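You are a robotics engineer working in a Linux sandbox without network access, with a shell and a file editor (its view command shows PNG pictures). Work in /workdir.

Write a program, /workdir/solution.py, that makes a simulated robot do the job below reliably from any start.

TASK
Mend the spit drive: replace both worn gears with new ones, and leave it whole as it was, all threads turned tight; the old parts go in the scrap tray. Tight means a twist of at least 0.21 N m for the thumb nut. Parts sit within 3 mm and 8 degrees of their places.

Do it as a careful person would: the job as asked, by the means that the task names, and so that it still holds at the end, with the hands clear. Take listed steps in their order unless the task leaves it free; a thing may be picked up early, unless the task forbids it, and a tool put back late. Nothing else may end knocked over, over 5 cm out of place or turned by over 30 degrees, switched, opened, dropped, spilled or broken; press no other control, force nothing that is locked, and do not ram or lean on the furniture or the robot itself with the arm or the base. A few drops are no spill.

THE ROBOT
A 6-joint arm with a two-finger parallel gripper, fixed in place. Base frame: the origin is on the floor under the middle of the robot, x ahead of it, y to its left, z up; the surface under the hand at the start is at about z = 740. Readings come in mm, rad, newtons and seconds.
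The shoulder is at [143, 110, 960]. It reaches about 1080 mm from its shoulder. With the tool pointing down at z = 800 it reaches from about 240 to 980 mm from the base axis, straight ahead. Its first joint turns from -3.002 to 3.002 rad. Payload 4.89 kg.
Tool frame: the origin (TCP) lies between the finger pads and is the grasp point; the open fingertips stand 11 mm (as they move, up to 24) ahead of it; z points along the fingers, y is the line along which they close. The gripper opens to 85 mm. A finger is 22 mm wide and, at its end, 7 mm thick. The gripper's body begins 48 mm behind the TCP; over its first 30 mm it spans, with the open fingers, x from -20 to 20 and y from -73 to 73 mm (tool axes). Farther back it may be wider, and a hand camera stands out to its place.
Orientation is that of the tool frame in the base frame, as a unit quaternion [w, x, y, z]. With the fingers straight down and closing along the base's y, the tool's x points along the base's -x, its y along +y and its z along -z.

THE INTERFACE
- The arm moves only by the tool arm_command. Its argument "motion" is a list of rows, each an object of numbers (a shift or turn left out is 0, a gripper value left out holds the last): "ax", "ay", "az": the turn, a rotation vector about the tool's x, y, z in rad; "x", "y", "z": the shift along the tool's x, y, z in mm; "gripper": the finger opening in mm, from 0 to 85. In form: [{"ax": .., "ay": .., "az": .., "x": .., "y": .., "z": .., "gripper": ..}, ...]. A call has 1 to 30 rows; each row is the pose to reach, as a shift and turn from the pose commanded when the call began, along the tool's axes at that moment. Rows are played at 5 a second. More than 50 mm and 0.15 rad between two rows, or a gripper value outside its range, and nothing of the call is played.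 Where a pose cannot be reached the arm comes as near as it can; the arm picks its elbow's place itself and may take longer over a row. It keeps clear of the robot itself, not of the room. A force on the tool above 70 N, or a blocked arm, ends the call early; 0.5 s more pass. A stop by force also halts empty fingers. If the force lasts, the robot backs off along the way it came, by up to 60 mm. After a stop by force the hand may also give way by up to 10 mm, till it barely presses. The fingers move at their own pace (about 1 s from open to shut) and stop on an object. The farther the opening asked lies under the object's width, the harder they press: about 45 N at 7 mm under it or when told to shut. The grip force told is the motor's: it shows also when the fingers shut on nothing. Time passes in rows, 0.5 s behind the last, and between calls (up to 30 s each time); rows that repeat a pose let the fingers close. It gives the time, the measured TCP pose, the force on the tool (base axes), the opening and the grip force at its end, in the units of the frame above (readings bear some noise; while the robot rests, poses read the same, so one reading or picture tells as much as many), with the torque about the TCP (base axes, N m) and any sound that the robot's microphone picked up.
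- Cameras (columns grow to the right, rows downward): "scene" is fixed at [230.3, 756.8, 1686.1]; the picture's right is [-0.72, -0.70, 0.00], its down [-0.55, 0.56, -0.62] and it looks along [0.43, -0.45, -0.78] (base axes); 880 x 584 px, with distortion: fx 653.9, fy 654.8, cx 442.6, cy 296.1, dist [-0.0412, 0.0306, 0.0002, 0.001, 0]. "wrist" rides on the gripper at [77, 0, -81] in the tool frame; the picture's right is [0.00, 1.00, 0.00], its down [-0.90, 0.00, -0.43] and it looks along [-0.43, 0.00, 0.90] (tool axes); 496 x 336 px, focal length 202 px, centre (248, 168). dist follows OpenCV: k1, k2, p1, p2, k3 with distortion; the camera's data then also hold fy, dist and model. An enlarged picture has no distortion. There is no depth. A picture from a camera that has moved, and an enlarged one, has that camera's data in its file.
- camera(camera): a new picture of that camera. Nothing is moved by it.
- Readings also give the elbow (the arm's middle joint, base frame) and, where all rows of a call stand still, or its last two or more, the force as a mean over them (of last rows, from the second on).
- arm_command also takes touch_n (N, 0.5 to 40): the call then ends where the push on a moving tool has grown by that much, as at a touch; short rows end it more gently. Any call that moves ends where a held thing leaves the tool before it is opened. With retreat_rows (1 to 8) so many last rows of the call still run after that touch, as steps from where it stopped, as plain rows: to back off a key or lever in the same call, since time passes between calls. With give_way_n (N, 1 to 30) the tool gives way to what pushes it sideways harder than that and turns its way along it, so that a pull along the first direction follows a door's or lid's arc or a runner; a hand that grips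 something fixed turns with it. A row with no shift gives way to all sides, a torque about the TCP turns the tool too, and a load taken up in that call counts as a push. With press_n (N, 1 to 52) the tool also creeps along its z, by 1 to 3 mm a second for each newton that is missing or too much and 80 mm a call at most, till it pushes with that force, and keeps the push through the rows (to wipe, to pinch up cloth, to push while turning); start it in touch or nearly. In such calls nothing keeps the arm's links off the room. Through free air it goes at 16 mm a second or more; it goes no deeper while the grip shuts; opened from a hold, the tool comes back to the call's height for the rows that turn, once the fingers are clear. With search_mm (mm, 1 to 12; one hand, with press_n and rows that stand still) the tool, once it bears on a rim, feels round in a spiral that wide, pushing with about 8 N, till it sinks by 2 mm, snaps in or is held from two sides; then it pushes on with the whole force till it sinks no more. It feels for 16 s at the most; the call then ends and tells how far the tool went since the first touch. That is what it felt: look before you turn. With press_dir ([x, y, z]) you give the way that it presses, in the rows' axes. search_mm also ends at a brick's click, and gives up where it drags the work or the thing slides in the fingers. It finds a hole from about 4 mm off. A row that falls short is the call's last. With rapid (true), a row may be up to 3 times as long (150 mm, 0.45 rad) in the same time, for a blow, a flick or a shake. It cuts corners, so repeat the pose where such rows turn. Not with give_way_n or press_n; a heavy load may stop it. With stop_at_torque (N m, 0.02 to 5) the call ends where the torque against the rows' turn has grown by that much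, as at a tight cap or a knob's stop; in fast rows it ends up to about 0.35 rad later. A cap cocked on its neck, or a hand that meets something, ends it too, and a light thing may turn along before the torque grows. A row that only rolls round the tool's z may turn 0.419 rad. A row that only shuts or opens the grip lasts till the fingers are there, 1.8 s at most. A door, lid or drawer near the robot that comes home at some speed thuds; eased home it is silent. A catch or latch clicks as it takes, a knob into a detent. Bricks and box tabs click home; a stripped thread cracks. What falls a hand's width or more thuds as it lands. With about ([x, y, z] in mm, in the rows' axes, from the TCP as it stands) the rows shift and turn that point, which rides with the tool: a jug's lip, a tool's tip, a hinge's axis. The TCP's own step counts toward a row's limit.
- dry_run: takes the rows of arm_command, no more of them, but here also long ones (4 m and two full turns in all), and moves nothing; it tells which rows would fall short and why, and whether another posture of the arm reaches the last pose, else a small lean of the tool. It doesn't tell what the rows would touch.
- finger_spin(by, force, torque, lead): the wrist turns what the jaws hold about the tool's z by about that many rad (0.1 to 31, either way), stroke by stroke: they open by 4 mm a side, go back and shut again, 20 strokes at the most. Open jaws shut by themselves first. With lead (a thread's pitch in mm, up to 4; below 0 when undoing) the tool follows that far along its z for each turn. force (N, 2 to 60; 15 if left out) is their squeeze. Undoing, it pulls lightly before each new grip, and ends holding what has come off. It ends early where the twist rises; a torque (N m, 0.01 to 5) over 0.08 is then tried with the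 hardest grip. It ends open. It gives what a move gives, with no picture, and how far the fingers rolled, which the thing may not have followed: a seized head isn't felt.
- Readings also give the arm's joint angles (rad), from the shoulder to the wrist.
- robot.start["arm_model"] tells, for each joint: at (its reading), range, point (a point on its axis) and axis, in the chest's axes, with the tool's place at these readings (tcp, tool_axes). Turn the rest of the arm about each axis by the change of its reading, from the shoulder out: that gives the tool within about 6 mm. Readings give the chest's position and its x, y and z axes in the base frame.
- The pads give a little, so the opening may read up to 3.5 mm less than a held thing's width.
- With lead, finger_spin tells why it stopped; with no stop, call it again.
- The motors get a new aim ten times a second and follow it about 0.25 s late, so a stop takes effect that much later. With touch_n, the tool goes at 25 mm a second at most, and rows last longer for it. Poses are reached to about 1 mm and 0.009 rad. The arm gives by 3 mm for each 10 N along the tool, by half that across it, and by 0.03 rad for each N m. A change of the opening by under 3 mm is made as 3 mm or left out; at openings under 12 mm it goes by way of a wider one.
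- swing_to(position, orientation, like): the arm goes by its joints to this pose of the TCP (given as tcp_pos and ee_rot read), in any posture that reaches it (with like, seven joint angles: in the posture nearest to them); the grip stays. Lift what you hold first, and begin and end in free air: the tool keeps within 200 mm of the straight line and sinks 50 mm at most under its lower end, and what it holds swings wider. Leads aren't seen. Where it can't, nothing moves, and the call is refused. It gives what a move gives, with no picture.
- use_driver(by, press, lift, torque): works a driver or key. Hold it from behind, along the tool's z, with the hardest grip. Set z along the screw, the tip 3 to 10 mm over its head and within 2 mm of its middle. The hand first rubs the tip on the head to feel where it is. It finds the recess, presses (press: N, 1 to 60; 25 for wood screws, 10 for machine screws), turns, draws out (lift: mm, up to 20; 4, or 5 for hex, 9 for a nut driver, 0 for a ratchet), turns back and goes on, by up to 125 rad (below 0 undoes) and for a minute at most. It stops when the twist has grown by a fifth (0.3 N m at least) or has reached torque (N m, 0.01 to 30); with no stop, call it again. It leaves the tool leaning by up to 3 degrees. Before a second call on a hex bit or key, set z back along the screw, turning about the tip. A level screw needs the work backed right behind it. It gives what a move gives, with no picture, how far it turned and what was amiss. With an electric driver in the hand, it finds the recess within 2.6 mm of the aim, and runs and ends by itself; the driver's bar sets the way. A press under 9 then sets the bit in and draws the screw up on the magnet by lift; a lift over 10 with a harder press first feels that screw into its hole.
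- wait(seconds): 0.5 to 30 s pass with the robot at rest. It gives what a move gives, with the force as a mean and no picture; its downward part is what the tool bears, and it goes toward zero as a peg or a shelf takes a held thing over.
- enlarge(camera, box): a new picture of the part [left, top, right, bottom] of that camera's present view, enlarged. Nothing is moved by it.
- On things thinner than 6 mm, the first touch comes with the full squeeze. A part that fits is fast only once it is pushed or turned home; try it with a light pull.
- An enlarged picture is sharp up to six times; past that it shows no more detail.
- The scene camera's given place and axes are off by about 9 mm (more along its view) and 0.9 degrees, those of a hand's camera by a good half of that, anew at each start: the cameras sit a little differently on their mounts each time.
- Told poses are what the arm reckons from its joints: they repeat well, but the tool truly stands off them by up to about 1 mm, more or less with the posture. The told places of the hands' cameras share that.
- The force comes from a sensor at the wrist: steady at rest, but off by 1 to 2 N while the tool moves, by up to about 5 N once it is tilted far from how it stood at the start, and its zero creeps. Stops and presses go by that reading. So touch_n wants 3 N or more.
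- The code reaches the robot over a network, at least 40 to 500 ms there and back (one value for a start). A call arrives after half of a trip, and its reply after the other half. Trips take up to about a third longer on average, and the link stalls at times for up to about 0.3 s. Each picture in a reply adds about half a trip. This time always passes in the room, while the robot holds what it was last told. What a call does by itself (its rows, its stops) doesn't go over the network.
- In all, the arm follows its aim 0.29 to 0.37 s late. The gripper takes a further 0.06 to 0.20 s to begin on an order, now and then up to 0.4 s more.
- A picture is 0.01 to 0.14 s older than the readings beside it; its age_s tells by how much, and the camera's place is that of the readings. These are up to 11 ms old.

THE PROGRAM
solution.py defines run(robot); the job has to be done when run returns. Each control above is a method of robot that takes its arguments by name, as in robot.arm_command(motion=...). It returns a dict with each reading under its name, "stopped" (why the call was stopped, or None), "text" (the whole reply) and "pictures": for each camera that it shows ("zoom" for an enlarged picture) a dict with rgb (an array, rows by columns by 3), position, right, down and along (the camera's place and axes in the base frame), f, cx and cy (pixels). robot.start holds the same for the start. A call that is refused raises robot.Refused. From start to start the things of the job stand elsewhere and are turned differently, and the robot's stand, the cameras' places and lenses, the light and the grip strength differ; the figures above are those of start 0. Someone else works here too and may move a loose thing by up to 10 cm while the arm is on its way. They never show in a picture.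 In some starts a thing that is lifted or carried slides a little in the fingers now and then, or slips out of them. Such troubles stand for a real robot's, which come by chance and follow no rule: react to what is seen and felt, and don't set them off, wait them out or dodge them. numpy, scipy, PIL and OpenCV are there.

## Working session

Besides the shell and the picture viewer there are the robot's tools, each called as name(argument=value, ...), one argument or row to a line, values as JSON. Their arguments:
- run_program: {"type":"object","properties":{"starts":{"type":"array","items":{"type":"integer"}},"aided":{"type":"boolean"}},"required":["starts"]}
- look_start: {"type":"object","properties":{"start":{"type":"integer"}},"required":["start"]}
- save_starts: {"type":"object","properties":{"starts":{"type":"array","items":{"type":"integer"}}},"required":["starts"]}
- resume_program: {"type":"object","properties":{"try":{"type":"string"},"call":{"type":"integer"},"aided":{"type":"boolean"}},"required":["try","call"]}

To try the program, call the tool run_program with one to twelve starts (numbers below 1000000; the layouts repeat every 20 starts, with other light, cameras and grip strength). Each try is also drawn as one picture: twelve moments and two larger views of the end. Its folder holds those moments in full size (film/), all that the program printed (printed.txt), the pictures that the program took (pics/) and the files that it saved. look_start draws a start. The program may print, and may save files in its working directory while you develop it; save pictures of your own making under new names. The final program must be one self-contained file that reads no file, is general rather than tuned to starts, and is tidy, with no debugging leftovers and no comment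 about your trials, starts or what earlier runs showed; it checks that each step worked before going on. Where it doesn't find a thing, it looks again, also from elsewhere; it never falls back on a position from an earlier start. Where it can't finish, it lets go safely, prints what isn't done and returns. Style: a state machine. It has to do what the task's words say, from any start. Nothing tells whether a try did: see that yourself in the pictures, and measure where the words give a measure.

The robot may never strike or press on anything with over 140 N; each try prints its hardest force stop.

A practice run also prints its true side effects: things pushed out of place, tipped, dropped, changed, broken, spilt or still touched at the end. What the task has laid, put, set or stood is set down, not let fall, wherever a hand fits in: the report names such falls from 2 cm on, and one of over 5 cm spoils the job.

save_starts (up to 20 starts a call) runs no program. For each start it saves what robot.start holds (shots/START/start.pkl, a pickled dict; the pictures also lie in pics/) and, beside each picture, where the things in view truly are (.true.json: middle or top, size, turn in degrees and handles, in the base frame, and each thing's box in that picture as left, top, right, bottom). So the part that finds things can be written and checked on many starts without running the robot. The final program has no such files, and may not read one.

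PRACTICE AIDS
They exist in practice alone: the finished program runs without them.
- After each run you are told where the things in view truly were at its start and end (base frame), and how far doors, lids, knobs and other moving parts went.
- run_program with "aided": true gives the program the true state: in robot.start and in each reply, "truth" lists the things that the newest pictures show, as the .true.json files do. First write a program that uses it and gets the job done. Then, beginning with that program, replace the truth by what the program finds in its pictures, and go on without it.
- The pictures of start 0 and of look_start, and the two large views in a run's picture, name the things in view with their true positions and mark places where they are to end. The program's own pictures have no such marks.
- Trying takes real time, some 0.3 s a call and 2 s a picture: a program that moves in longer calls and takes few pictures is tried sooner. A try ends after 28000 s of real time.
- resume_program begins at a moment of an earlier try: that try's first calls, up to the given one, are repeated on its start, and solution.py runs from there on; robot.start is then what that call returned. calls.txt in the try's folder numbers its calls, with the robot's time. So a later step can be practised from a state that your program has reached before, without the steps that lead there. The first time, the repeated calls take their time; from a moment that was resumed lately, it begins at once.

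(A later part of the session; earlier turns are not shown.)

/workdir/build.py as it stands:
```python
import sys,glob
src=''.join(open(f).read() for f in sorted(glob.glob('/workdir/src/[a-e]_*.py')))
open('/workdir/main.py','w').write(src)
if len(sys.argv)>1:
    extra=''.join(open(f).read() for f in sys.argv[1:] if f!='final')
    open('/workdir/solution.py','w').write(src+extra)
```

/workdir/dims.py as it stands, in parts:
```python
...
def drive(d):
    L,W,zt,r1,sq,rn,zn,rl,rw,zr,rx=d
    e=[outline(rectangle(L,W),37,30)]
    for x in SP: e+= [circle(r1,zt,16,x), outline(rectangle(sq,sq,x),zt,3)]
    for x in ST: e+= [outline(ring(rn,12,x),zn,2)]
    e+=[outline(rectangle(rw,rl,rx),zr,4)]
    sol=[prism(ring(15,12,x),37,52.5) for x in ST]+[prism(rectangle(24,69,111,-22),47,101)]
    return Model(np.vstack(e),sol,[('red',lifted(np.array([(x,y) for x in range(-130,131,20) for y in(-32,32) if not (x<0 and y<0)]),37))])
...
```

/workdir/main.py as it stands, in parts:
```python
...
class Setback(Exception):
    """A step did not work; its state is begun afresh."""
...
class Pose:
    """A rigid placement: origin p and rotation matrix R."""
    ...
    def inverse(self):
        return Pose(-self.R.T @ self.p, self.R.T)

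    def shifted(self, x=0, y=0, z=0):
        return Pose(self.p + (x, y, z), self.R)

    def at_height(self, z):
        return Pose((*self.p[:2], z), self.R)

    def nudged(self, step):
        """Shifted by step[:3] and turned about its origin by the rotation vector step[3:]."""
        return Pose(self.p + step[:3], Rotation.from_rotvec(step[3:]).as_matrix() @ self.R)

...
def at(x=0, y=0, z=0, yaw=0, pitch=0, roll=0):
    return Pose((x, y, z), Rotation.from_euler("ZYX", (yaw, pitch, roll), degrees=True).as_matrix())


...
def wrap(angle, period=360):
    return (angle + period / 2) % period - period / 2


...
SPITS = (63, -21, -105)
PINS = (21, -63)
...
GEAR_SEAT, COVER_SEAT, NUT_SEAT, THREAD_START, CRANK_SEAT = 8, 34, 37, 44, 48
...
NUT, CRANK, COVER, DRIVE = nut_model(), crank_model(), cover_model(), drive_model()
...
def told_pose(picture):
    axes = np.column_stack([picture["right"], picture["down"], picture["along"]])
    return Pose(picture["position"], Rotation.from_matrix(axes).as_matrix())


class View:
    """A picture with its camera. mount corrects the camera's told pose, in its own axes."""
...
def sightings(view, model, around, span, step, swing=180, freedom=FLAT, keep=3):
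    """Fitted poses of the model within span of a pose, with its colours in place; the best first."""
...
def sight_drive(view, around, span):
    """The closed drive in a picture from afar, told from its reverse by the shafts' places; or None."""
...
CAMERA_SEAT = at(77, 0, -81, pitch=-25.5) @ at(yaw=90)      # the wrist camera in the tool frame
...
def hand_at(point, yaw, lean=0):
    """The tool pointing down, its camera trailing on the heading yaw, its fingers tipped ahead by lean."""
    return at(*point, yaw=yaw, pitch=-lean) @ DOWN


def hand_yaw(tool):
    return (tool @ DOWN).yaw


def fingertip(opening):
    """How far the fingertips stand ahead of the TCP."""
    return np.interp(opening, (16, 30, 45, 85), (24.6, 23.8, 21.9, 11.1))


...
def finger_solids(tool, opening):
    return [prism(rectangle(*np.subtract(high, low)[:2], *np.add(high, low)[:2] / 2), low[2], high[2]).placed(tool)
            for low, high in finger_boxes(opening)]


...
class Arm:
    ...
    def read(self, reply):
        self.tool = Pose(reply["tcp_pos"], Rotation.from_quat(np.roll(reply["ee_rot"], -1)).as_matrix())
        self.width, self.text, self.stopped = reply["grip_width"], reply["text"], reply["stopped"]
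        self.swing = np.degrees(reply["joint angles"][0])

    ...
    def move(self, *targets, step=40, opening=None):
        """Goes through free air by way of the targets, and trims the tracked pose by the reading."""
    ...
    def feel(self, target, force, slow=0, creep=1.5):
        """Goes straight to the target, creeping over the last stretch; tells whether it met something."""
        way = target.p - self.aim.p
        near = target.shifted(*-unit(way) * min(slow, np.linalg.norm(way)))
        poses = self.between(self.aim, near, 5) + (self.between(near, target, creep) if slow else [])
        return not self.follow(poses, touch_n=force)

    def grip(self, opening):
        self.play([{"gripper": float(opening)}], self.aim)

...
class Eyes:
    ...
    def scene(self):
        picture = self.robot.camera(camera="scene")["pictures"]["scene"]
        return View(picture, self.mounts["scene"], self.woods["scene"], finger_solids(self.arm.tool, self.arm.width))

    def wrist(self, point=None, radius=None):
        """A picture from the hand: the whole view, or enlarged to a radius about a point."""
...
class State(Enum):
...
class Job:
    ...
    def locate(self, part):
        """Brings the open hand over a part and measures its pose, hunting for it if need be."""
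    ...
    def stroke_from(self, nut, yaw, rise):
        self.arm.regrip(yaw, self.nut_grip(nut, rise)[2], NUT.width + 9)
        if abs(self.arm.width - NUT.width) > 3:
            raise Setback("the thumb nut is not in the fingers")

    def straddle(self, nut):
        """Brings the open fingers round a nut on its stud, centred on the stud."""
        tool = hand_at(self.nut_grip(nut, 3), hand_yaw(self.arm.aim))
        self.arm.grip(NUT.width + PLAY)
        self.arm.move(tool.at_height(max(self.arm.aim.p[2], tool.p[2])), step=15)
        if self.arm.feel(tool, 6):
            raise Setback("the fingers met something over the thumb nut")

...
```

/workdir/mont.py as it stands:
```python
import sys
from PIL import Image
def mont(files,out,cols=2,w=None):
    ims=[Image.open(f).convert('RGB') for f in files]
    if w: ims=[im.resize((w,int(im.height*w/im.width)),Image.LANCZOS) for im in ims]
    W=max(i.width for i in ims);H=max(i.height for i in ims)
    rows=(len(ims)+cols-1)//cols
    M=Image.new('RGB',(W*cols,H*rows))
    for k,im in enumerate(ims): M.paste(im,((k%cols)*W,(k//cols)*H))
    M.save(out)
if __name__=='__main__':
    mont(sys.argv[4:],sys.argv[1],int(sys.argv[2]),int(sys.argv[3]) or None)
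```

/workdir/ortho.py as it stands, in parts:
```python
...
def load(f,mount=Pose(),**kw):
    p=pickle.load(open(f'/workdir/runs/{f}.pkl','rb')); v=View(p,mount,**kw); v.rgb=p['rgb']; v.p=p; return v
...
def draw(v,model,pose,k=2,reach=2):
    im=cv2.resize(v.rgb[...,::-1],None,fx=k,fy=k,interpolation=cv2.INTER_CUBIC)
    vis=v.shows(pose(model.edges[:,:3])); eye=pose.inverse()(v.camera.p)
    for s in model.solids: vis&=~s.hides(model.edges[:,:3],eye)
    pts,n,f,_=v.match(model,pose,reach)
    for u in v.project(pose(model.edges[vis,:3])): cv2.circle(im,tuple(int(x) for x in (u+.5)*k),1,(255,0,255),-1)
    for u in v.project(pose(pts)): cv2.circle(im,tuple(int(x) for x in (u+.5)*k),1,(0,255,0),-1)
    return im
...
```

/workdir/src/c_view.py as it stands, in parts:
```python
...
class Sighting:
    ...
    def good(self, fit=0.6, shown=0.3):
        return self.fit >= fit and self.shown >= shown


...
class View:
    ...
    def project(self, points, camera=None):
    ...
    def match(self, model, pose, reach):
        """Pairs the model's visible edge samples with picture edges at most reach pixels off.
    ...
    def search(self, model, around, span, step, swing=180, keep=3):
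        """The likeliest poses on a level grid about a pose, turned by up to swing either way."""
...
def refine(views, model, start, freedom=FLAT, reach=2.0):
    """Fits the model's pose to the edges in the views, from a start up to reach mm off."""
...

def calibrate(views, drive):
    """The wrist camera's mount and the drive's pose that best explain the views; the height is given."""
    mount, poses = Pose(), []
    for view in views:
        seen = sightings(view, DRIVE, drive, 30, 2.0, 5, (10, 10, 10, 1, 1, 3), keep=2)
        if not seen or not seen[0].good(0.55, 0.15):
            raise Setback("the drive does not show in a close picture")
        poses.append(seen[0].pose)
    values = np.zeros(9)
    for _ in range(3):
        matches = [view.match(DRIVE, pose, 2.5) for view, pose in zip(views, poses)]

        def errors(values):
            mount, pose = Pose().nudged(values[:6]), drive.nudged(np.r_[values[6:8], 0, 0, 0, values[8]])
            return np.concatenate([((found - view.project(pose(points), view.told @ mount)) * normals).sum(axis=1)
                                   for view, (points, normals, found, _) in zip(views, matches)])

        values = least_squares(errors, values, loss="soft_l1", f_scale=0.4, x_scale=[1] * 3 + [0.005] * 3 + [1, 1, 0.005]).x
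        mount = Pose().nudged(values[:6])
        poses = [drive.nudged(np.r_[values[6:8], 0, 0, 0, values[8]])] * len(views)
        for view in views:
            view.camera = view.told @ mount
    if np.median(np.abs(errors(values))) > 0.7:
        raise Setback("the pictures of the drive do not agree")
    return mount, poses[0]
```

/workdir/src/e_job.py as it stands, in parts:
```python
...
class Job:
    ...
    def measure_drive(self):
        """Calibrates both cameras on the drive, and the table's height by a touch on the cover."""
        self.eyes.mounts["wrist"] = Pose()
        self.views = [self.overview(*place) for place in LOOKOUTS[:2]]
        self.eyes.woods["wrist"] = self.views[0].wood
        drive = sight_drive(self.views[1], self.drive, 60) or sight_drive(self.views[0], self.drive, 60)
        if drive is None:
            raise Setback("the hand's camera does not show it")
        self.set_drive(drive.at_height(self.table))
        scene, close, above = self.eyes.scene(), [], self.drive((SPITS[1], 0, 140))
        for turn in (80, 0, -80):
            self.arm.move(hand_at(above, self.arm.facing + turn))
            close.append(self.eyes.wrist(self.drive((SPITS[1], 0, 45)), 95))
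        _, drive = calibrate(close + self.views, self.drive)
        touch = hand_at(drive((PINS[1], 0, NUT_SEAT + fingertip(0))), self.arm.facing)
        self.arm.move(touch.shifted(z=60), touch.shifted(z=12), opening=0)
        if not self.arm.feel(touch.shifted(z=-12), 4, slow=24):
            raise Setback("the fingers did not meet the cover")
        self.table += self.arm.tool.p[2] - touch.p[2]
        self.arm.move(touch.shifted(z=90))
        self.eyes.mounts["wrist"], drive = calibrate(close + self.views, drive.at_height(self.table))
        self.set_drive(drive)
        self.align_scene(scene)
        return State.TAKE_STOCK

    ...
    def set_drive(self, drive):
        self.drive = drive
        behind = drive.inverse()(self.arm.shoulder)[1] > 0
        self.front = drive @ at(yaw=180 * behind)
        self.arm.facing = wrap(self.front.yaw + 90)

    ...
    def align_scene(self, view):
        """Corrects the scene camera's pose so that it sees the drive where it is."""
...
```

```bash
cd /workdir && for s in 0 5 8; do echo == $s; grep -E "PRINT|SIGHT_HELD|INSPECT|finger|torque grew|HUNT|ALIGN|snap" runs/015_start$s/log.txt | cut -c1-190; done
```

```text
== 0
  25.6 #13 PRINT Setback while trying to measure the drive: the drive does not show in a close picture
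  58.3 #29 ALIGN_SCENE -> drive [734.6 300.3 739.4] -90.02 table 739.40 mount [-2.   2.5  6.8] slack [0.5 0.5 0.3] cpu 0.8
  77.4 #31 INSPECT crank -> True [105.8  -0.9  48. ] y13.4 t2.4 | true [111.3 -23.6  47.6] y15.0 t0.0 tilt 2 cpu 0.1
  95.9 #41 INSPECT thumb nut -> True [154.2   0.4  37. ] y-0.1 t0.0 | true [154.3   0.4  37.6] y0.0 t0.0 tilt 0 cpu 0.1
 194.8 #73 INSPECT thumb nut -> True [-154.     0.1   37. ] y-0.1 t0.0 | true [-153.7    0.3   37.6] y0.0 t0.0 tilt 0 cpu 0.1
 292.3 #105 INSPECT cover -> True [ 0.1  0.  34. ] y-0.0 t0.0 | true [ 0.3  0.4 34.6] y0.0 t0.0 tilt 0 cpu 0.1
 311.9 #115 INSPECT worn gear -> True [21.2  0.2  8. ] y15.0 t0.0 | true [21.3  0.4  8.6] y15.0 t0.0 tilt 0 cpu 0.1
 334.8 #128 INSPECT worn gear -> True [277.6 -34.1   4. ] y22.7 t0.0 | true [277.3 -33.5   4.6] y23.0 t0.0 tilt 0 cpu 0.2
 343.0 #132 INSPECT new gear -> True [-259.6  -95.7    0. ] y-10.7 t0.0 | true [-259.7  -95.8    0.6] y-131.0 t0.0 tilt 0 cpu 0.2
 354.9 #138 SIGHT_HELD new gear -> [20.9  0.1 74.2] y-14.8 t0.3 rel [ 0.4  0.2 36.9] | true [21.3  0.4 74.6] y-135.0 t0.0 tilt 0 cpu 0.1
 363.5 #143 INSPECT new gear 6 (10, 10, 10, 5, 5, 30) -> True [21.2  0.1  7.9] y14.6 t0.1 | true [21.3  0.4  8.6] y-135.0 t0.0 tilt 0 cpu 0.1
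 365.4 #145 INSPECT worn gear -> True [-63.1  -0.    8. ] y15.0 t0.0 | true [-62.7   0.3   8.6] y15.0 t0.0 tilt 0 cpu 0.1
 388.6 #158 INSPECT worn gear -> True [331.5 -33.7   4. ] y22.5 t0.0 | true [332.3 -33.5   4.6] y22.0 t0.0 tilt 0 cpu 0.1
 397.0 #162 INSPECT new gear -> True [-439.2   -4.3    0. ] y12.9 t0.0 | true [-438.7   -3.8    0.6] y-137.0 t0.0 tilt 0 cpu 0.2
 415.4 #172 INSPECT new gear -> True [-339.9  -90.7    0. ] y-16.7 t0.0 | true [-339.7  -90.8    0.6] y-167.0 t0.0 tilt 0 cpu 0.2
 426.5 #178 SIGHT_HELD new gear -> [-63.   -0.1  73.9] y-14.7 t0.5 rel [-0.2  0.1 37.2] | true [-62.7   0.3  74.6] y-165.0 t0.0 tilt 1 cpu 0.1
 434.9 #183 INSPECT new gear 6 (10, 10, 10, 5, 5, 30) -> True [-63.1   0.3   7.9] y15.6 t0.0 | true [-62.7   0.3   8.6] y-164.0 t0.0 tilt 0 cpu 0.1
 438.1 #185 INSPECT cover -> True [  -0.4 -129.2    0. ] y0.1 t0.0 | true [  -0.7 -128.6    0.6] y0.0 t0.0 tilt 0 cpu 0.1
 448.3 #191 SIGHT_HELD cover -> [ 0.1 -1.  82. ] y-0.2 t0.3 rel [ 1.2 21.1 29.8] | true [ 0.3  0.4 81.6] y0.0 t0.0 tilt 0 cpu 0.1
 457.8 #196 INSPECT cover 6 (10, 10, 10, 5, 5, 30) -> True [-0.2  0.6 34.3] y0.0 t0.6 | true [ 0.3  1.4 34.6] y0.0 t0.0 tilt 0 cpu 0.1
 460.8 #198 INSPECT thumb nut -> True [ 300.  -150.4    0. ] y-113.2 t0.0 | true [ 300.4 -150.5    0.6] y-23.0 t0.0 tilt 0 cpu 0.1
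 470.2 #204 SIGHT_HELD thumb nut -> [153.7   0.2  79.6] y-119.5 t0.2 rel [-0.4  0.2 27.5] | true [154.3   0.4  80.6] y-30.0 t0.0 tilt 0 cpu 0.1
 552.6 #229    . arm_co 10 {'stop_at_torque': 0.12} [154.3   0.3  65.3] y64.5 t0.1 F [1.1, 0.9, -0.7] Mz -0.49 w 27.6 ['stopped in row 8: the torque grew by the amount asked; the commanded p
 568.1 #231    . finger 0 {'by': 1.2, 'force': 25, 'torque': 0.55, 'lead': 1.15} [154.4   0.5  65.4] y104.3 t0.5 F [0.1, 0.4, -1.2] Mz 0.0 w 41.6 ['fingers rolled: 0.0', 'strokes: 2', 'stopp
 570.8 #234 INSPECT thumb nut 6 (10, 10, 10, 5, 5, 30) -> True [153.9   0.4  37.1] y4.4 t0.1 | true [154.3   0.4  37.6] y-56.0 t0.0 tilt 0 cpu 0.1
 574.3 #236 INSPECT thumb nut -> True [-219.4 -190.2    0. ] y-111.8 t0.0 | true [-219.6 -189.7    0.6] y-22.0 t0.0 tilt 0 cpu 0.1
 584.0 #242 SIGHT_HELD thumb nut -> [-153.6   -0.1   80.2] y-120.0 t0.2 rel [ 0.1  0.1 26.9] | true [-153.7    0.3   81.6] y-30.0 t0.0 tilt 0 cpu 0.1
 665.1 #267    . arm_co 10 {'stop_at_torque': 0.12} [-154.    -0.    65.5] y62.7 t0.3 F [0.3, 0.2, -0.8] Mz -0.41 w 27.6 ['stopped in row 8: the torque grew by the amount asked; the commande
 680.9 #269    . finger 0 {'by': 1.2, 'force': 25, 'torque': 0.55, 'lead': 1.15} [-153.6   -0.2   64.7] y100.6 t0.7 F [0.7, -0.1, -1.1] Mz 0.01 w 41.6 ['fingers rolled: 0.0', 'strokes: 2', '
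 683.5 #272 INSPECT thumb nut 6 (10, 10, 10, 5, 5, 30) -> True [-153.9   -0.1   36.9] y1.6 t0.1 | true [-153.7    0.3   37.6] y-58.0 t0.0 tilt 0 cpu 0.1
 687.1 #274 INSPECT crank -> True [ 220.2 -150.3    2.9] y14.6 t16.2 | true [ 228.4 -178.6  -11.4] y15.0 t0.0 tilt 16 cpu 0.2
 696.7 #280 SIGHT_HELD crank -> [104.8   0.6  86.5] y13.9 t1.2 rel [ 0.3 -0.  26.3] | true [110.3 -21.6  87.6] y14.0 t0.0 tilt 1 cpu 0.1
 715.5 #290    . arm_co 3  [104.8   1.6  90.8] y103.5 t0.4 F [0.2, 1.3, 27.2] Mz 0.0 w 0.0 ['heard: snap']
 719.1 #293 INSPECT crank 6 (10, 10, 10, 5, 5, 30) -> True [104.7  -0.3  48.1] y14.9 t1.3 | true [111.3 -22.6  47.6] y14.0 t0.0 tilt 1 cpu 0.1
 721.6 #296 INSPECT worn gear 20 -> True [277.6 -34.    4. ] y22.7 t0.0 | true [277.3 -33.5   4.6] y23.0 t0.0 tilt 0 cpu 0.2
 721.6 #297 INSPECT worn gear 20 -> True [331.8 -33.7   4. ] y22.5 t0.0 | true [332.3 -33.5   4.6] y22.0 t0.0 tilt 0 cpu 0.2
 727.1 #298 PRINT The spit drive is mended.
== 5
  31.1 #15 ALIGN_SCENE -> drive [684.9 249.9 739.2] -90.03 table 739.20 mount [-1.5 -4.7  1.9] slack [-0.4  0.4  0. ] cpu 0.8
  48.7 #17 INSPECT crank -> True [105.2  -1.2  48.4] y14.4 t2.6 | true [110.9 -23.8  47.8] y15.0 t0.0 tilt 2 cpu 0.2
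  66.2 #27 INSPECT thumb nut -> True [154.1   0.   37. ] y-0.1 t0.0 | true [153.9   0.2  37.8] y0.0 t0.0 tilt 0 cpu 0.1
 161.6 #59 INSPECT thumb nut -> True [-153.9   -0.3   37. ] y-0.1 t0.0 | true [-154.1    0.    37.8] y0.0 t0.0 tilt 0 cpu 0.1
 259.9 #91 INSPECT cover -> True [ 0.2 -0.2 34. ] y-0.0 t0.0 | true [-0.1  0.1 34.8] y0.0 t0.0 tilt 0 cpu 0.1
 278.8 #101 INSPECT worn gear -> True [21.   0.2  8. ] y15.0 t0.0 | true [20.9  0.1  8.8] y15.0 t0.0 tilt 0 cpu 0.2
 300.1 #114 INSPECT worn gear -> True [278.2 -33.8   4. ] y22.4 t0.0 | true [277.9 -33.7   4.8] y22.0 t0.0 tilt 0 cpu 0.2
 305.9 #118 INSPECT new gear -> True [-48.2  77.5   0. ] y9.6 t0.0 | true [-48.2  77.1   0.8] y-80.0 t0.0 tilt 0 cpu 0.2
 315.3 #124 SIGHT_HELD new gear -> [21.2 -0.5 73.3] y15.1 t0.0 rel [ 0.9 -0.1 37.6] | true [20.9  0.1 73.8] y-75.0 t0.0 tilt 0 cpu 0.1
 323.3 #129 INSPECT new gear 6 (10, 10, 10, 5, 5, 30) -> True [21.   0.1  8.4] y14.9 t0.2 | true [20.9  0.1  8.8] y-75.0 t0.0 tilt 0 cpu 0.1
 325.0 #131 INSPECT worn gear -> True [-62.9   0.1   8. ] y14.9 t0.0 | true [-63.1   0.1   8.8] y15.0 t0.0 tilt 0 cpu 0.1
 346.8 #144 INSPECT worn gear -> True [332.4 -37.5   4. ] y22.7 t0.0 | true [331.9 -37.7   4.8] y23.0 t0.0 tilt 0 cpu 0.1
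 352.9 #148 INSPECT new gear -> False [-199.2   55.8    0. ] y-17.8 t0.0 | true [-118.2  112.     0.8] y-164.0 t0.0 tilt 0 cpu 0.0
 352.9 #148 HUNT new gear
 356.9 #152 INSPECT new gear -> True [-118.1  111.9    0. ] y-14.0 t0.0 | true [-118.2  112.     0.8] y-164.0 t0.0 tilt 0 cpu 0.1
 366.7 #158 SIGHT_HELD new gear -> [-63.    0.3  74.2] y15.0 t0.2 rel [ 0.4 -0.1 36.8] | true [-63.1   0.1  74.8] y-135.0 t0.0 tilt 0 cpu 0.1
 374.7 #163 INSPECT new gear 6 (10, 10, 10, 5, 5, 30) -> True [-62.7   0.2   8.3] y14.2 t0.2 | true [-63.1   0.1   8.8] y-136.0 t0.0 tilt 0 cpu 0.1
 377.6 #165 INSPECT cover -> True [  -0.3 -129.4    0. ] y-0.4 t0.0 | true [  -0.1 -129.9    0.8] y0.0 t0.0 tilt 0 cpu 0.1
 387.1 #171 SIGHT_HELD cover -> [ 0.1 -0.5 82.2] y0.0 t0.3 rel [ 0.3 21.  29.5] | true [-0.1  0.1 82.8] y0.0 t0.0 tilt 0 cpu 0.1
 396.0 #176 INSPECT cover 6 (10, 10, 10, 5, 5, 30) -> True [-0.3  0.1 34.1] y-0.0 t0.4 | true [-0.1  0.1 34.8] y0.0 t0.0 tilt 0 cpu 0.1
 398.6 #178 INSPECT thumb nut -> True [ 300.4 -149.5    0. ] y-113.1 t0.0 | true [ 300.  -149.7    0.8] y-23.0 t0.0 tilt 0 cpu 0.1
 407.7 #184 SIGHT_HELD thumb nut -> [154.1   0.6  79.8] y-119.6 t0.4 rel [-0.3 -0.1 26.9] | true [153.9   1.2  80.8] y-30.0 t0.0 tilt 0 cpu 0.1
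 488.2 #209    . arm_co 10 {'stop_at_torque': 0.12} [153.9   0.1  65.8] y62.0 t0.0 F [-0.2, 0.8, -0.5] Mz -0.45 w 27.7 ['stopped in row 8: the torque grew by the amount asked; the commanded 
 503.7 #211    . finger 0 {'by': 1.2, 'force': 25, 'torque': 0.55, 'lead': 1.15} [154.3   0.6  65.2] y104.5 t0.7 F [-0.6, 0.7, -0.4] Mz 0.01 w 41.8 ['fingers rolled: 0.0', 'strokes: 2', 'sto
 506.1 #214 INSPECT thumb nut 6 (10, 10, 10, 5, 5, 30) -> True [154.1   0.2  36.9] y5.1 t0.3 | true [153.9   0.2  37.8] y-55.0 t0.0 tilt 0 cpu 0.1
 509.5 #216 INSPECT thumb nut -> True [-220.   -70.2    0. ] y-112.7 t0.0 | true [-220.1  -70.     0.8] y-23.0 t0.0 tilt 0 cpu 0.1
 519.4 #222 SIGHT_HELD thumb nut -> [-153.7    0.2   80.2] y-90.0 t0.3 rel [-0.5 -0.1 27.1] | true [-154.1    0.    80.8] y0.0 t0.0 tilt 0 cpu 0.0
 599.3 #247    . arm_co 10 {'stop_at_torque': 0.12} [-153.8    0.1   65.3] y55.2 t0.3 F [0.6, 0.8, -0.3] Mz -0.25 w 27.7 ['stopped in row 9: the torque grew by the amount asked; the commande
 615.8 #249    . finger 0 {'by': 1.2, 'force': 25, 'torque': 0.55, 'lead': 1.15} [-153.9    0.2   65.2] y84.4 t0.4 F [-0.3, 0.3, -0.3] Mz 0.0 w 41.8 ['fingers rolled: 0.122', 'strokes: 2', '
 618.2 #252 INSPECT thumb nut 6 (10, 10, 10, 5, 5, 30) -> True [-153.7   -0.2   36.8] y0.1 t0.3 | true [-154.1    0.    37.8] y-30.0 t0.0 tilt 0 cpu 0.1
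 621.4 #254 INSPECT crank -> True [ 219.8 -150.2    3.4] y14.5 t16.4 | true [ 227.  -177.8  -11.2] y15.0 t0.0 tilt 16 cpu 0.1
 630.4 #260 SIGHT_HELD crank -> [104.5   0.1  86.2] y14.9 t0.6 rel [-0.3 -0.2 26.8] | true [109.9 -21.8  86.8] y15.0 t0.0 tilt 1 cpu 0.1
 645.3 #268    . arm_co 11  [104.8   1.8  90.8] y104.4 t0.5 F [1.6, 1.5, 13.4] Mz 0.0 w 0.0 ['heard: snap']
 648.8 #271 INSPECT crank 6 (10, 10, 10, 5, 5, 30) -> True [105.4  -0.7  48.8] y13.7 t2.4 | true [110.9 -22.8  47.8] y14.0 t0.0 tilt 2 cpu 0.1
 651.0 #274 INSPECT worn gear 20 -> True [278.3 -34.    4. ] y22.4 t0.0 | true [277.9 -33.7   4.8] y22.0 t0.0 tilt 0 cpu 0.2
 651.0 #275 INSPECT worn gear 20 -> True [332.4 -37.6   4. ] y22.7 t0.0 | true [331.9 -37.7   4.8] y23.0 t0.0 tilt 0 cpu 0.2
 655.7 #276 PRINT The spit drive is mended.
== 8
  36.1 #15 ALIGN_SCENE -> drive [685.  200.3 739.2] -89.98 table 739.20 mount [-5.8 -2.4 -2.9] slack [-0.3  0.5  0. ] cpu 0.9
  54.7 #17 INSPECT crank -> True [105.3  -0.9  48.2] y14.5 t2.6 | true [111.3 -24.   47.8] y15.0 t0.0 tilt 2 cpu 0.2
  75.6 #27 INSPECT thumb nut -> True [154.4  -0.2  37. ] y-0.0 t0.0 | true [154.3  -0.   37.8] y-0.0 t0.0 tilt 0 cpu 0.1
 179.5 #59 INSPECT thumb nut -> True [-153.6    0.1   37. ] y0.0 t0.0 | true [-153.7    0.    37.8] y-0.0 t0.0 tilt 0 cpu 0.1
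 283.5 #91 INSPECT cover -> True [ 0.3 -0.1 34. ] y-0.0 t0.0 | true [ 0.3  0.  34.8] y-0.0 t0.0 tilt 0 cpu 0.1
 305.1 #101 INSPECT worn gear -> True [21.4  0.   8. ] y15.0 t0.0 | true [21.3 -0.   8.8] y15.0 t0.0 tilt 0 cpu 0.2
 330.2 #114 INSPECT worn gear -> True [278.6 -34.3   4. ] y22.6 t0.0 | true [278.3 -34.1   4.8] y23.0 t0.0 tilt 0 cpu 0.2
 339.9 #118 INSPECT new gear -> True [-272.3   -7.3    0. ] y-8.1 t0.0 | true [-271.7   -6.9    0.8] y-38.0 t0.0 tilt 0 cpu 0.2
 352.0 #124 SIGHT_HELD new gear -> [21.4 -0.  74.4] y-14.7 t0.2 rel [ 0.1 -0.2 37.6] | true [21.3 -0.  74.8] y-45.0 t0.0 tilt 0 cpu 0.1
 361.4 #129 INSPECT new gear 6 (10, 10, 10, 5, 5, 30) -> True [21.6  0.1  8.1] y15.0 t0.3 | true [21.3 -0.   8.8] y-45.0 t0.0 tilt 0 cpu 0.1
 363.8 #131 INSPECT worn gear -> True [-62.5   0.1   8. ] y15.0 t0.0 | true [-62.7   0.    8.8] y15.0 t0.0 tilt 0 cpu 0.1
 389.3 #144 INSPECT worn gear -> True [332.  -34.5   4. ] y22.5 t0.0 | true [332.3 -35.1   4.8] y22.0 t0.0 tilt 0 cpu 0.1
 397.7 #148 INSPECT new gear -> True [-256.2 -156.3    0. ] y4.7 t0.0 | true [-255.8 -155.9    0.8] y65.0 t0.0 tilt 0 cpu 0.2
 409.6 #154 SIGHT_HELD new gear -> [-62.4   0.2  73.1] y15.4 t0.2 rel [ 0.3 -0.2 37.8] | true [-62.7   0.   73.8] y75.0 t0.0 tilt 0 cpu 0.1
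 419.3 #159 INSPECT new gear 6 (10, 10, 10, 5, 5, 30) -> True [-62.6   0.5   8. ] y15.3 t0.3 | true [-62.7   0.    8.8] y75.0 t0.0 tilt 0 cpu 0.1
 422.9 #161 INSPECT cover -> False [   0. -130.    0.] y-0.0 t0.0 | true [   7.2 -183.     0.8] y2.0 t0.0 tilt 0 cpu 0.0
 422.9 #161 HUNT cover
 437.3 #165 INSPECT cover -> True [   7.2 -183.     0. ] y2.2 t0.0 | true [   7.2 -183.     0.8] y2.0 t0.0 tilt 0 cpu 0.1
 448.8 #171 SIGHT_HELD cover -> [ 0.3 -0.  82.7] y-0.1 t0.4 rel [ 0.3 20.7 29.6] | true [ 0.3  0.  82.8] y-0.0 t0.0 tilt 0 cpu 0.1
 459.2 #176 INSPECT cover 6 (10, 10, 10, 5, 5, 30) -> True [-0.3  0.3 34.4] y-0.0 t0.6 | true [ 0.3  1.  34.8] y-0.0 t0.0 tilt 0 cpu 0.1
 462.6 #178 INSPECT thumb nut -> True [ 300.  -150.3    0. ] y-112.2 t0.0 | true [ 300.2 -150.1    0.8] y-22.0 t0.0 tilt 0 cpu 0.1
 473.5 #184 SIGHT_HELD thumb nut -> [153.9  -0.2  79.2] y-119.9 t0.6 rel [-0.1 -0.2 27.2] | true [154.3  -0.   80.8] y-30.0 t0.0 tilt 0 cpu 0.1
 562.1 #209    . arm_co 10 {'stop_at_torque': 0.12} [153.9  -0.1  65.2] y67.5 t0.0 F [0.9, 0.8, -1.0] Mz -0.03 w 28.1 ['stopped in row 7: the torque grew by the amount asked; the commanded p
 578.4 #211    . finger 0 {'by': 1.2, 'force': 25, 'torque': 0.55, 'lead': 1.15} [154.2  -0.1  65.4] y101.6 t0.7 F [0.8, -0.6, -1.4] Mz 0.0 w 42.0 ['fingers rolled: 0.0', 'strokes: 2', 'stop
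 581.4 #214 INSPECT thumb nut 6 (10, 10, 10, 5, 5, 30) -> True [154.4   0.3  36.6] y2.6 t0.4 | true [154.3  -0.   37.8] y-57.0 t0.0 tilt 0 cpu 0.1
 585.9 #216 INSPECT thumb nut -> True [-319.5  -89.6    0. ] y-112.2 t0.0 | true [-319.7  -89.9    0.8] y-22.0 t0.0 tilt 0 cpu 0.1
 596.4 #222 SIGHT_HELD thumb nut -> [-153.1   -0.6   79. ] y-120.1 t0.2 rel [ 0.6 -0.2 27.4] | true [-152.7   -1.    79.8] y-30.0 t0.0 tilt 0 cpu 0.1
 682.5 #247    . arm_co 10 {'stop_at_torque': 0.12} [-153.7    0.3   65.5] y57.1 t0.4 F [1.7, -0.8, -1.2] Mz -0.15 w 30.0 ['stopped in row 9: the torque grew by the amount asked; the command
 703.2 #249    . finger 0 {'by': 1.2, 'force': 25, 'torque': 0.55, 'lead': 1.15} [-153.5    0.3   66. ] y63.4 t0.8 F [0.4, -0.3, -0.1] Mz 0.0 w 44.8 ['fingers rolled: 1.204', 'strokes: 2']
 713.9 #255    . arm_co 10 {'stop_at_torque': 0.12} [-153.6    0.    65.9] y-161.5 t0.4 F [1.3, -0.9, -0.3] Mz -0.42 w 27.6 ['stopped in row 2: the torque grew by the amount asked; the comma
 730.2 #257    . finger 0 {'by': 1.2, 'force': 25, 'torque': 0.55, 'lead': 1.15} [-153.8    0.6   65.2] y103.0 t0.8 F [0.3, -0.2, -0.5] Mz 0.0 w 42.0 ['fingers rolled: 0.0', 'strokes: 2', 's
 733.2 #260 INSPECT thumb nut 6 (10, 10, 10, 5, 5, 30) -> True [-153.6    0.2   36.8] y4.8 t0.3 | true [-153.7    0.    37.8] y-55.0 t0.0 tilt 0 cpu 0.1
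 737.3 #262 INSPECT crank -> True [ 219.9 -149.5    2.9] y14.7 t16.5 | true [ 227.2 -178.1  -11.2] y15.0 t0.0 tilt 16 cpu 0.2
 747.9 #268 SIGHT_HELD crank -> [105.5   0.2  85.8] y12.7 t0.2 rel [ 0.2 -0.3 26.5] | true [110.3 -22.   86.8] y13.0 t0.0 tilt 1 cpu 0.1
 767.4 #277    . arm_co 3  [105.    2.1  91. ] y104.5 t0.5 F [0.7, 3.0, 20.8] Mz -0.01 w 0.0 ['heard: snap']
 771.4 #280 INSPECT crank 6 (10, 10, 10, 5, 5, 30) -> True [105.3  -0.5  48.2] y15.1 t2.1 | true [111.3 -23.   47.8] y16.0 t0.0 tilt 1 cpu 0.1
 774.5 #283 INSPECT worn gear 20 -> True [278.6 -34.3   4. ] y22.6 t0.0 | true [278.3 -34.1   4.8] y23.0 t0.0 tilt 0 cpu 0.2
 774.5 #284 INSPECT worn gear 20 -> True [332.4 -34.5   4. ] y22.4 t0.0 | true [332.3 -35.1   4.8] y22.0 t0.0 tilt 0 cpu 0.2
 781.1 #285 PRINT The spit drive is mended.
```

```bash
cd /workdir && cat runs/015_start2/pics/009_zoom.json; echo; cat runs/015_start2/pics/004_wrist.json; python3 mont.py m.png 3 496 runs/015_start2/pics/00[469]_[wz]*.png runs/015_start2/pics/01[24]_zoom.png runs/015_start6/pics/009_zoom.png runs/015_start6/pics/01[0-4]_zoom.png; ls runs/015_start6/pics | head -20
```

```text
{"position": [671.3, 246.8, 960.9], "right": [-0.9844, 0.1754, -0.0036], "down": [0.157, 0.8897, 0.4287], "along": [0.0785, 0.4215, -0.9034], "f": 338.7, "cx": 248.0, "cy": 178.1, "age_s": 0.022}
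{"position": [453.5, 522.5, 1105.3], "right": [-0.0016, 1.0, -0.0019], "down": [0.9034, 0.0023, 0.4287], "along": [0.4287, -0.001, -0.9034], "f": 202.1, "cx": 248.0, "cy": 168.0, "age_s": 0.036}000_scene.json
000_scene.png
000_wrist.json
000_wrist.png
001_scene.json
001_scene.png
004_wrist.json
004_wrist.png
006_wrist.json
006_wrist.png
007_scene.json
007_scene.png
009_zoom.json
009_zoom.png
012_zoom.json
012_zoom.png
014_zoom.json
014_zoom.png
020_wrist.json
020_wrist.png
```

View /workdir/m.png

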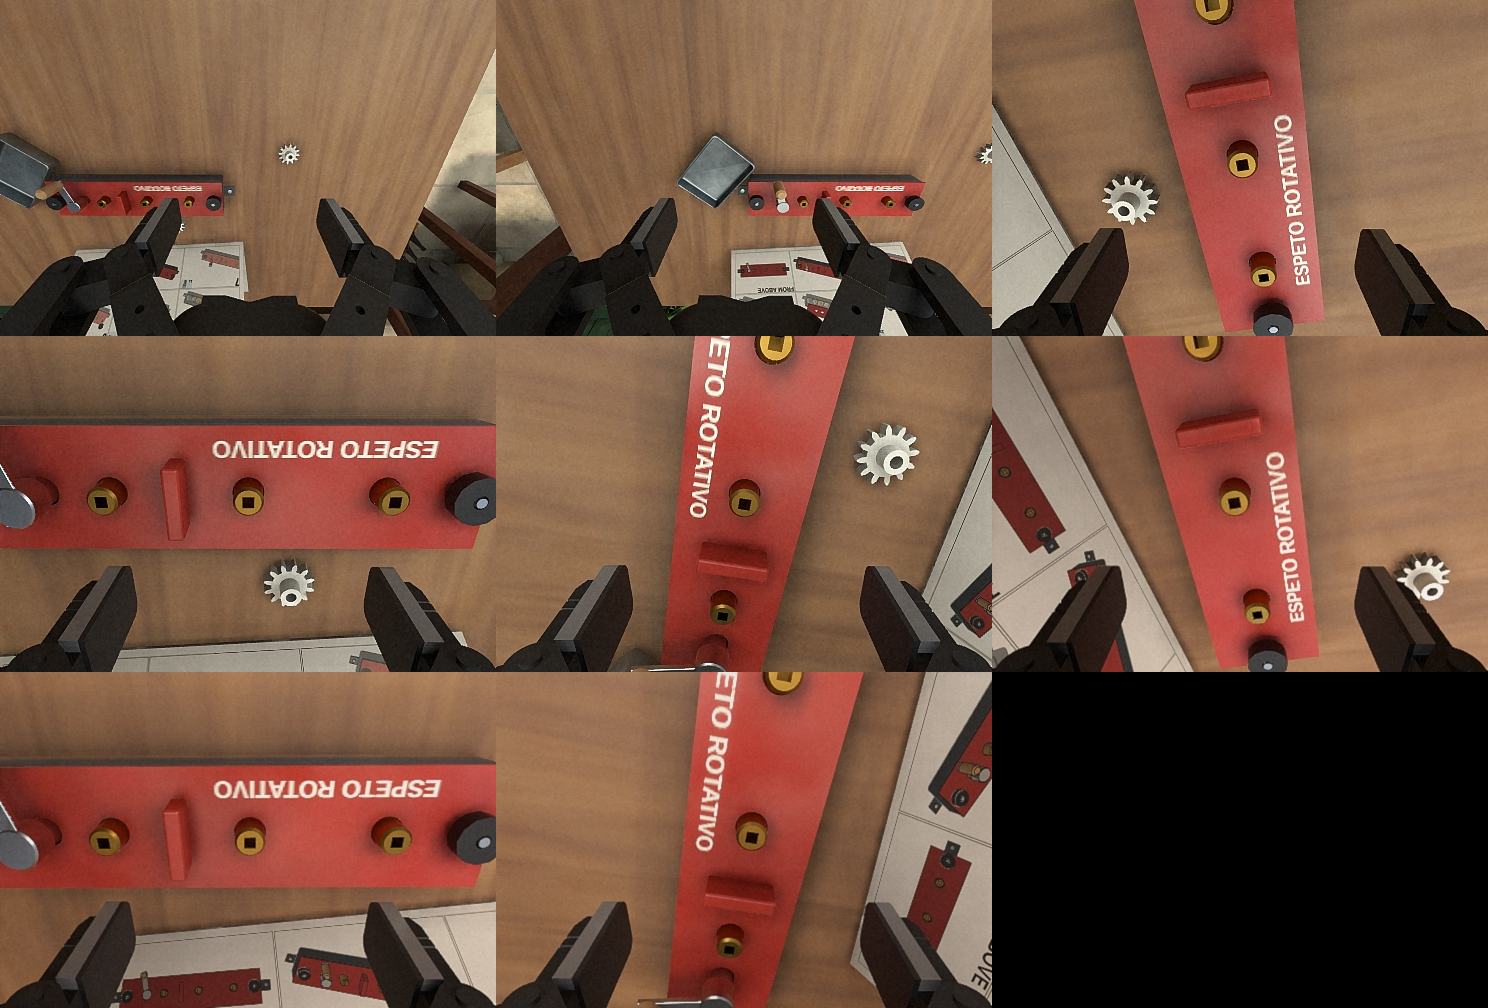

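```bash
cd /workdir && cat > rp.py <<'EOF'
from main import *
import json,glob
from PIL import Image
from ortho import draw
np.set_printoptions(precision=1,suppress=True,linewidth=200)
def pic(path):
    p=json.load(open(path+'.json')); p['rgb']=np.array(Image.open(path+'.png').convert('RGB')); return p
def wview(path,width=85,mount=Pose(),wood=None):
    p=pic(path); tool=told_pose(p)@CAMERA_SEAT.inverse()
    v=View(p,mount,wood,finger_solids(tool,width)); v.tool=tool; v.rgb=p['rgb']; return v
def sview(path,mount=Pose(),wood=None):
    p=pic(path); v=View(p,mount,wood); v.rgb=p['rgb']; return v
def pf(P): return '%s y%.1f t%.1f'%(P.p,P.yaw,P.tilt)
EOF
cat > t2.py <<'EOF'
from rp import *
ims=[]
for run,true in (('015_start2',at(685,300,740,-90)),('015_start6',at(803,-237,740,-135)),('015_start0',at(735,300,740,-90))):
    fs=sorted(f[:-4] for f in glob.glob(f'runs/{run}/pics/*.png') if 'scene' not in f)[1:6]
    v0=wview(fs[0]); vs=[wview(f,wood=v0.wood) for f in fs]
    d=sight_drive(vs[1],true,60) or sight_drive(vs[0],true,60)
    print(run,pf(d)); d=d.at_height(740)
    for v in vs:
        s=sightings(v,DRIVE,d,30,2.0,5,(10,10,10,1,1,3),keep=2)
        print('  ',[(pf(x.pose),round(x.fit,2),round(x.shown,2)) for x in s])
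        if run[-1]=='2' and s: ims.append(draw(v,DRIVE,s[0].pose,1))
cv2.imwrite('m.png',np.hstack(ims[-3:]))
EOF
python3 t2.py
```

```text
015_start2 [685.5 301.3 730.7] y-90.1 t0.0
   [('[680.2 302.3 736.7] y-90.2 t0.4', np.float64(0.57), 0.8), ('[679.3 308.2 737.7] y-89.9 t0.2', np.float64(0.54), 0.8)]
   [('[685.  300.7 731.8] y-90.3 t0.4', np.float64(0.69), 0.89), ('[671.2 291.5 740.3] y-93.2 t0.3', np.float64(0.39), 0.89)]
   [('[681.5 293.6 738.6] y-90.8 t0.6', np.float64(0.44), 0.57), ('[687.2 290.4 742.4] y-88.0 t0.7', np.float64(0.31), 0.56)]
   [('[679.2 306.1 739.9] y-90.0 t0.5', np.float64(0.49), 0.68), ('[678.8 296.6 740.4] y-90.1 t0.9', np.float64(0.49), 0.71)]
   [('[684.1 304.5 735.3] y-89.8 t0.8', np.float64(0.54), 0.51), ('[687.2 299.  739.7] y-90.0 t0.7', np.float64(0.3), 0.55)]
015_start6 [ 800.5 -233.3  729.6] y-135.2 t0.0
   [('[ 800.  -230.   731.5] y-135.1 t0.2', np.float64(0.67), 0.8), ('[ 799.9 -213.6  740.4] y-131.5 t0.1', np.float64(0.31), 0.8)]
   [('[ 799.9 -233.3  730.5] y-135.3 t0.3', np.float64(0.67), 0.91), ('[ 787.3 -235.6  740.1] y-135.1 t0.5', np.float64(0.56), 0.9)]
   [('[ 792.  -241.2  740.8] y-136.0 t0.3', np.float64(0.26), 0.55), ('[ 796.8 -245.8  738.8] y-132.9 t0.5', np.float64(0.26), 0.57)]
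   [('[ 793.8 -233.3  741.3] y-135.1 t0.5', np.float64(0.5), 0.71), ('[ 801.2 -231.6  734.8] y-134.9 t1.4', np.float64(0.47), 0.71)]
   [('[ 805.7 -231.6  735.3] y-134.9 t0.9', np.float64(0.58), 0.51), ('[ 813.  -227.9  739.5] y-134.9 t0.2', np.float64(0.35), 0.48)]
015_start0 [731.8 300.9 744.2] y-89.6 t0.0
   [('[735.4 300.9 743.7] y-89.5 t0.8', np.float64(0.59), 0.77), ('[734.3 298.3 747. ] y-89.2 t0.9', np.float64(0.54), 0.76)]
   [('[731.8 300.5 745.2] y-89.8 t0.8', np.float64(0.75), 0.93), ('[732.6 299.8 734.8] y-89.2 t0.2', np.float64(0.2), 0.93)]
   [('[732.7 297.3 744.5] y-89.8 t0.7', np.float64(0.98), 0.53), ('[732.5 290.4 744.4] y-90.0 t0.1', np.float64(0.45), 0.54)]
   [('[731.8 302.3 742.6] y-90.0 t0.8', np.float64(0.45), 0.69), ('[735.3 297.7 738.7] y-89.4 t1.6', np.float64(0.4), 0.72)]
   [('[735.8 303.8 743.3] y-89.4 t0.8', np.float64(0.58), 0.53), ('[735.1 308.5 742.1] y-90.0 t0.8', np.float64(0.36), 0.49)]
```

```bash
cd /workdir && python3 - <<'EOF'
import re
p='src/c_view.py'; s=open(p).read()
a=s.index('def calibrate(views, drive):')
s=s[:a]+'''def calibrate(views, drive):
    """The wrist camera's mount and the drive's pose that best explain the views; the height is given."""
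    poses = []
    for view in views:
        starts = [pose for rise in range(-16, 17, 4) for pose in view.search(DRIVE, drive.shifted(z=rise), 22, 2.5, 2, keep=1)]
        fits = [refine([view], DRIVE, pose, (20, 20, 20, 2, 2, 3), 3) for pose in starts]
        best = max(fits, key=lambda seen: seen.fit, default=None)
        if not (best and best.good(0.5, 0.15)):
            raise Setback("the drive does not show in a close picture")
        poses.append(best.pose)

    def unpack(values):
        return Pose().nudged(values[:6]), drive.nudged(np.r_[values[6:8], 0, 0, 0, values[8]])

    def errors(values):
        mount, pose = unpack(values)
        return np.concatenate([((found - view.project(pose(points), view.told @ mount)) * normals).sum(axis=1)
                               for view, (points, normals, found, _) in zip(views, matches)])

    values = np.zeros(9)
    for _ in range(3):
        matches = [view.match(DRIVE, pose, 2.5) for view, pose in zip(views, poses)]
        values = least_squares(errors, values, loss="soft_l1", f_scale=0.4, x_scale=[1] * 3 + [0.005] * 3 + [1, 1, 0.005]).x
        mount, pose = unpack(values)
        poses = [pose] * len(views)
        for view in views:
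            view.camera = view.told @ mount
    if np.median(np.abs(errors(values))) > 0.7:
        raise Setback("the pictures of the drive do not agree")
    return mount, pose
'''
open(p,'w').write(s)
p='src/e_job.py'; s=open(p).read()
a=s.index('        scene, close, above = self.eyes.scene()'); b=s.index('        self.align_scene(scene)')
s=s[:a]+'''        scene, close = self.eyes.scene(), []
        for turn in (80, -80, 0):
            self.arm.move(hand_at(self.drive((SPITS[1], 0, 140)), self.arm.facing + turn))
            close.append(self.eyes.wrist(self.drive((SPITS[1], 0, 45)), 95))
        touch = hand_at(self.drive((PINS[1], 0, NUT_SEAT + fingertip(0))), self.arm.facing)
        self.arm.move(touch.shifted(z=60), touch.shifted(z=14), opening=0)
        if not self.arm.feel(touch.shifted(z=-12), 4, slow=26):
            raise Setback("the fingers did not meet the cover")
        self.table += self.arm.tool.p[2] - touch.p[2]
        self.arm.move(touch.shifted(z=90))
        self.eyes.mounts["wrist"], drive = calibrate(close + self.views, self.drive.at_height(self.table))
        self.set_drive(drive)
'''+s[b:]
open(p,'w').write(s)
EOF
python3 build.py && cat > t2.py <<'EOF'
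from rp import *
import time
for run,true in (('015_start2',at(685,300,740,-90)),('015_start6',at(803,-237,740,-135)),('015_start0',at(735,300,740,-90)),('015_start4',at(635,500,740,-90))):
    fs=sorted(f[:-4] for f in glob.glob(f'runs/{run}/pics/*.png') if 'scene' not in f)[1:6]
    v0=wview(fs[0]); vs=[wview(f,wood=v0.wood) for f in fs]
    d=sight_drive(vs[1],true,60) or sight_drive(vs[0],true,60)
    print(run,pf(d)); d=d.at_height(740)
    t=time.time(); m,d=calibrate(vs,d); print(pf(m),pf(d),time.time()-t,[round(refine([v],DRIVE,d,(.01,)*6).fit,2) for v in vs])
EOF
python3 t2.py
```

```text
015_start2 [685.5 301.3 730.7] y-90.1 t0.0
[-0.9  4.1 -9.4] y-0.1 t0.1 [684.7 300.4 740. ] y-89.9 t0.0 3.734795093536377 [np.float64(0.71), np.float64(0.76), np.float64(0.94), np.float64(0.91), np.float64(0.95)]
015_start6 [ 800.5 -233.3  729.6] y-135.2 t0.0
[-0.5  2.1 -7.7] y-0.1 t0.8 [ 802.4 -236.2  740. ] y-135.0 t0.0 3.854140520095825 [np.float64(0.7), np.float64(0.72), np.float64(0.96), np.float64(0.92), np.float64(0.96)]
015_start0 [731.8 300.9 744.2] y-89.6 t0.0
[-2.4  2.8  6.1] y0.4 t0.6 [734.2 299.8 740. ] y-90.1 t0.0 3.556323289871216 [np.float64(0.71), np.float64(0.78), np.float64(0.95), np.float64(0.9), np.float64(0.93)]
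015_start4 [632.3 506.  742.9] y-89.0 t0.0
[-3.7 -0.4  3.2] y0.8 t0.2 [634.6 500.6 740. ] y-89.9 t0.0 3.827136516571045 [np.float64(0.68), np.float64(0.75), np.float64(0.96), np.float64(0.87), np.float64(0.9)]
```

```bash
cd /workdir && cat > exp1.py <<'EOF'


def _exp(self):
    nut = self.nuts[1]; arm = self.arm
    self.locate(nut); nut.seat = nut.pose
    self.straddle(nut)
    self.stroke_from(nut, arm.facing + 22.5, 0)
    f = open("torque.txt", "w"); total = 0
    def true_yaw():
        r = self.robot.enlarge(camera="wrist", box=[200, 130, 300, 230])
        c = [t for t in r["truth"] if t["name"] == "thumb nut" and "centre" in t]
        t = min(c, key=lambda t: np.linalg.norm(np.array(t["centre"][:2]) - nut.pose.p[:2]))
        return wrap(t["yaw"] - self.drive.yaw)
    for k, d in enumerate([-2] * 5 + [-5] * 14 + [5] * 12 + [3] * 25):
        total += d
        rows = [{"az": float(np.radians(d))}] * 3
        r = self.robot.arm_command(motion=rows); arm.read(r); arm.aim = arm.aim @ at(yaw=d)
        ms = [r["moment"][2]] + [self.robot.wait(seconds=0.5)["moment"][2] for _ in range(2)]
        f.write("%d tool %.1f Mz %s w %.1f grip %.0f %s %s\n" % (total, wrap(hand_yaw(arm.tool) - arm.facing - 22.5), ms, arm.width, r["grip_force"], true_yaw() if k % 3 == 0 else "", [l for l in r["text"].split("\n") if "heard" in l])); f.flush()
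    arm.grip(45); arm.move(arm.aim.shifted(z=60))
    return State.DONE
Job.pull_crank = _exp
EOF
python3 build.py hook.py exp1.py
```

```text
(no output)
```

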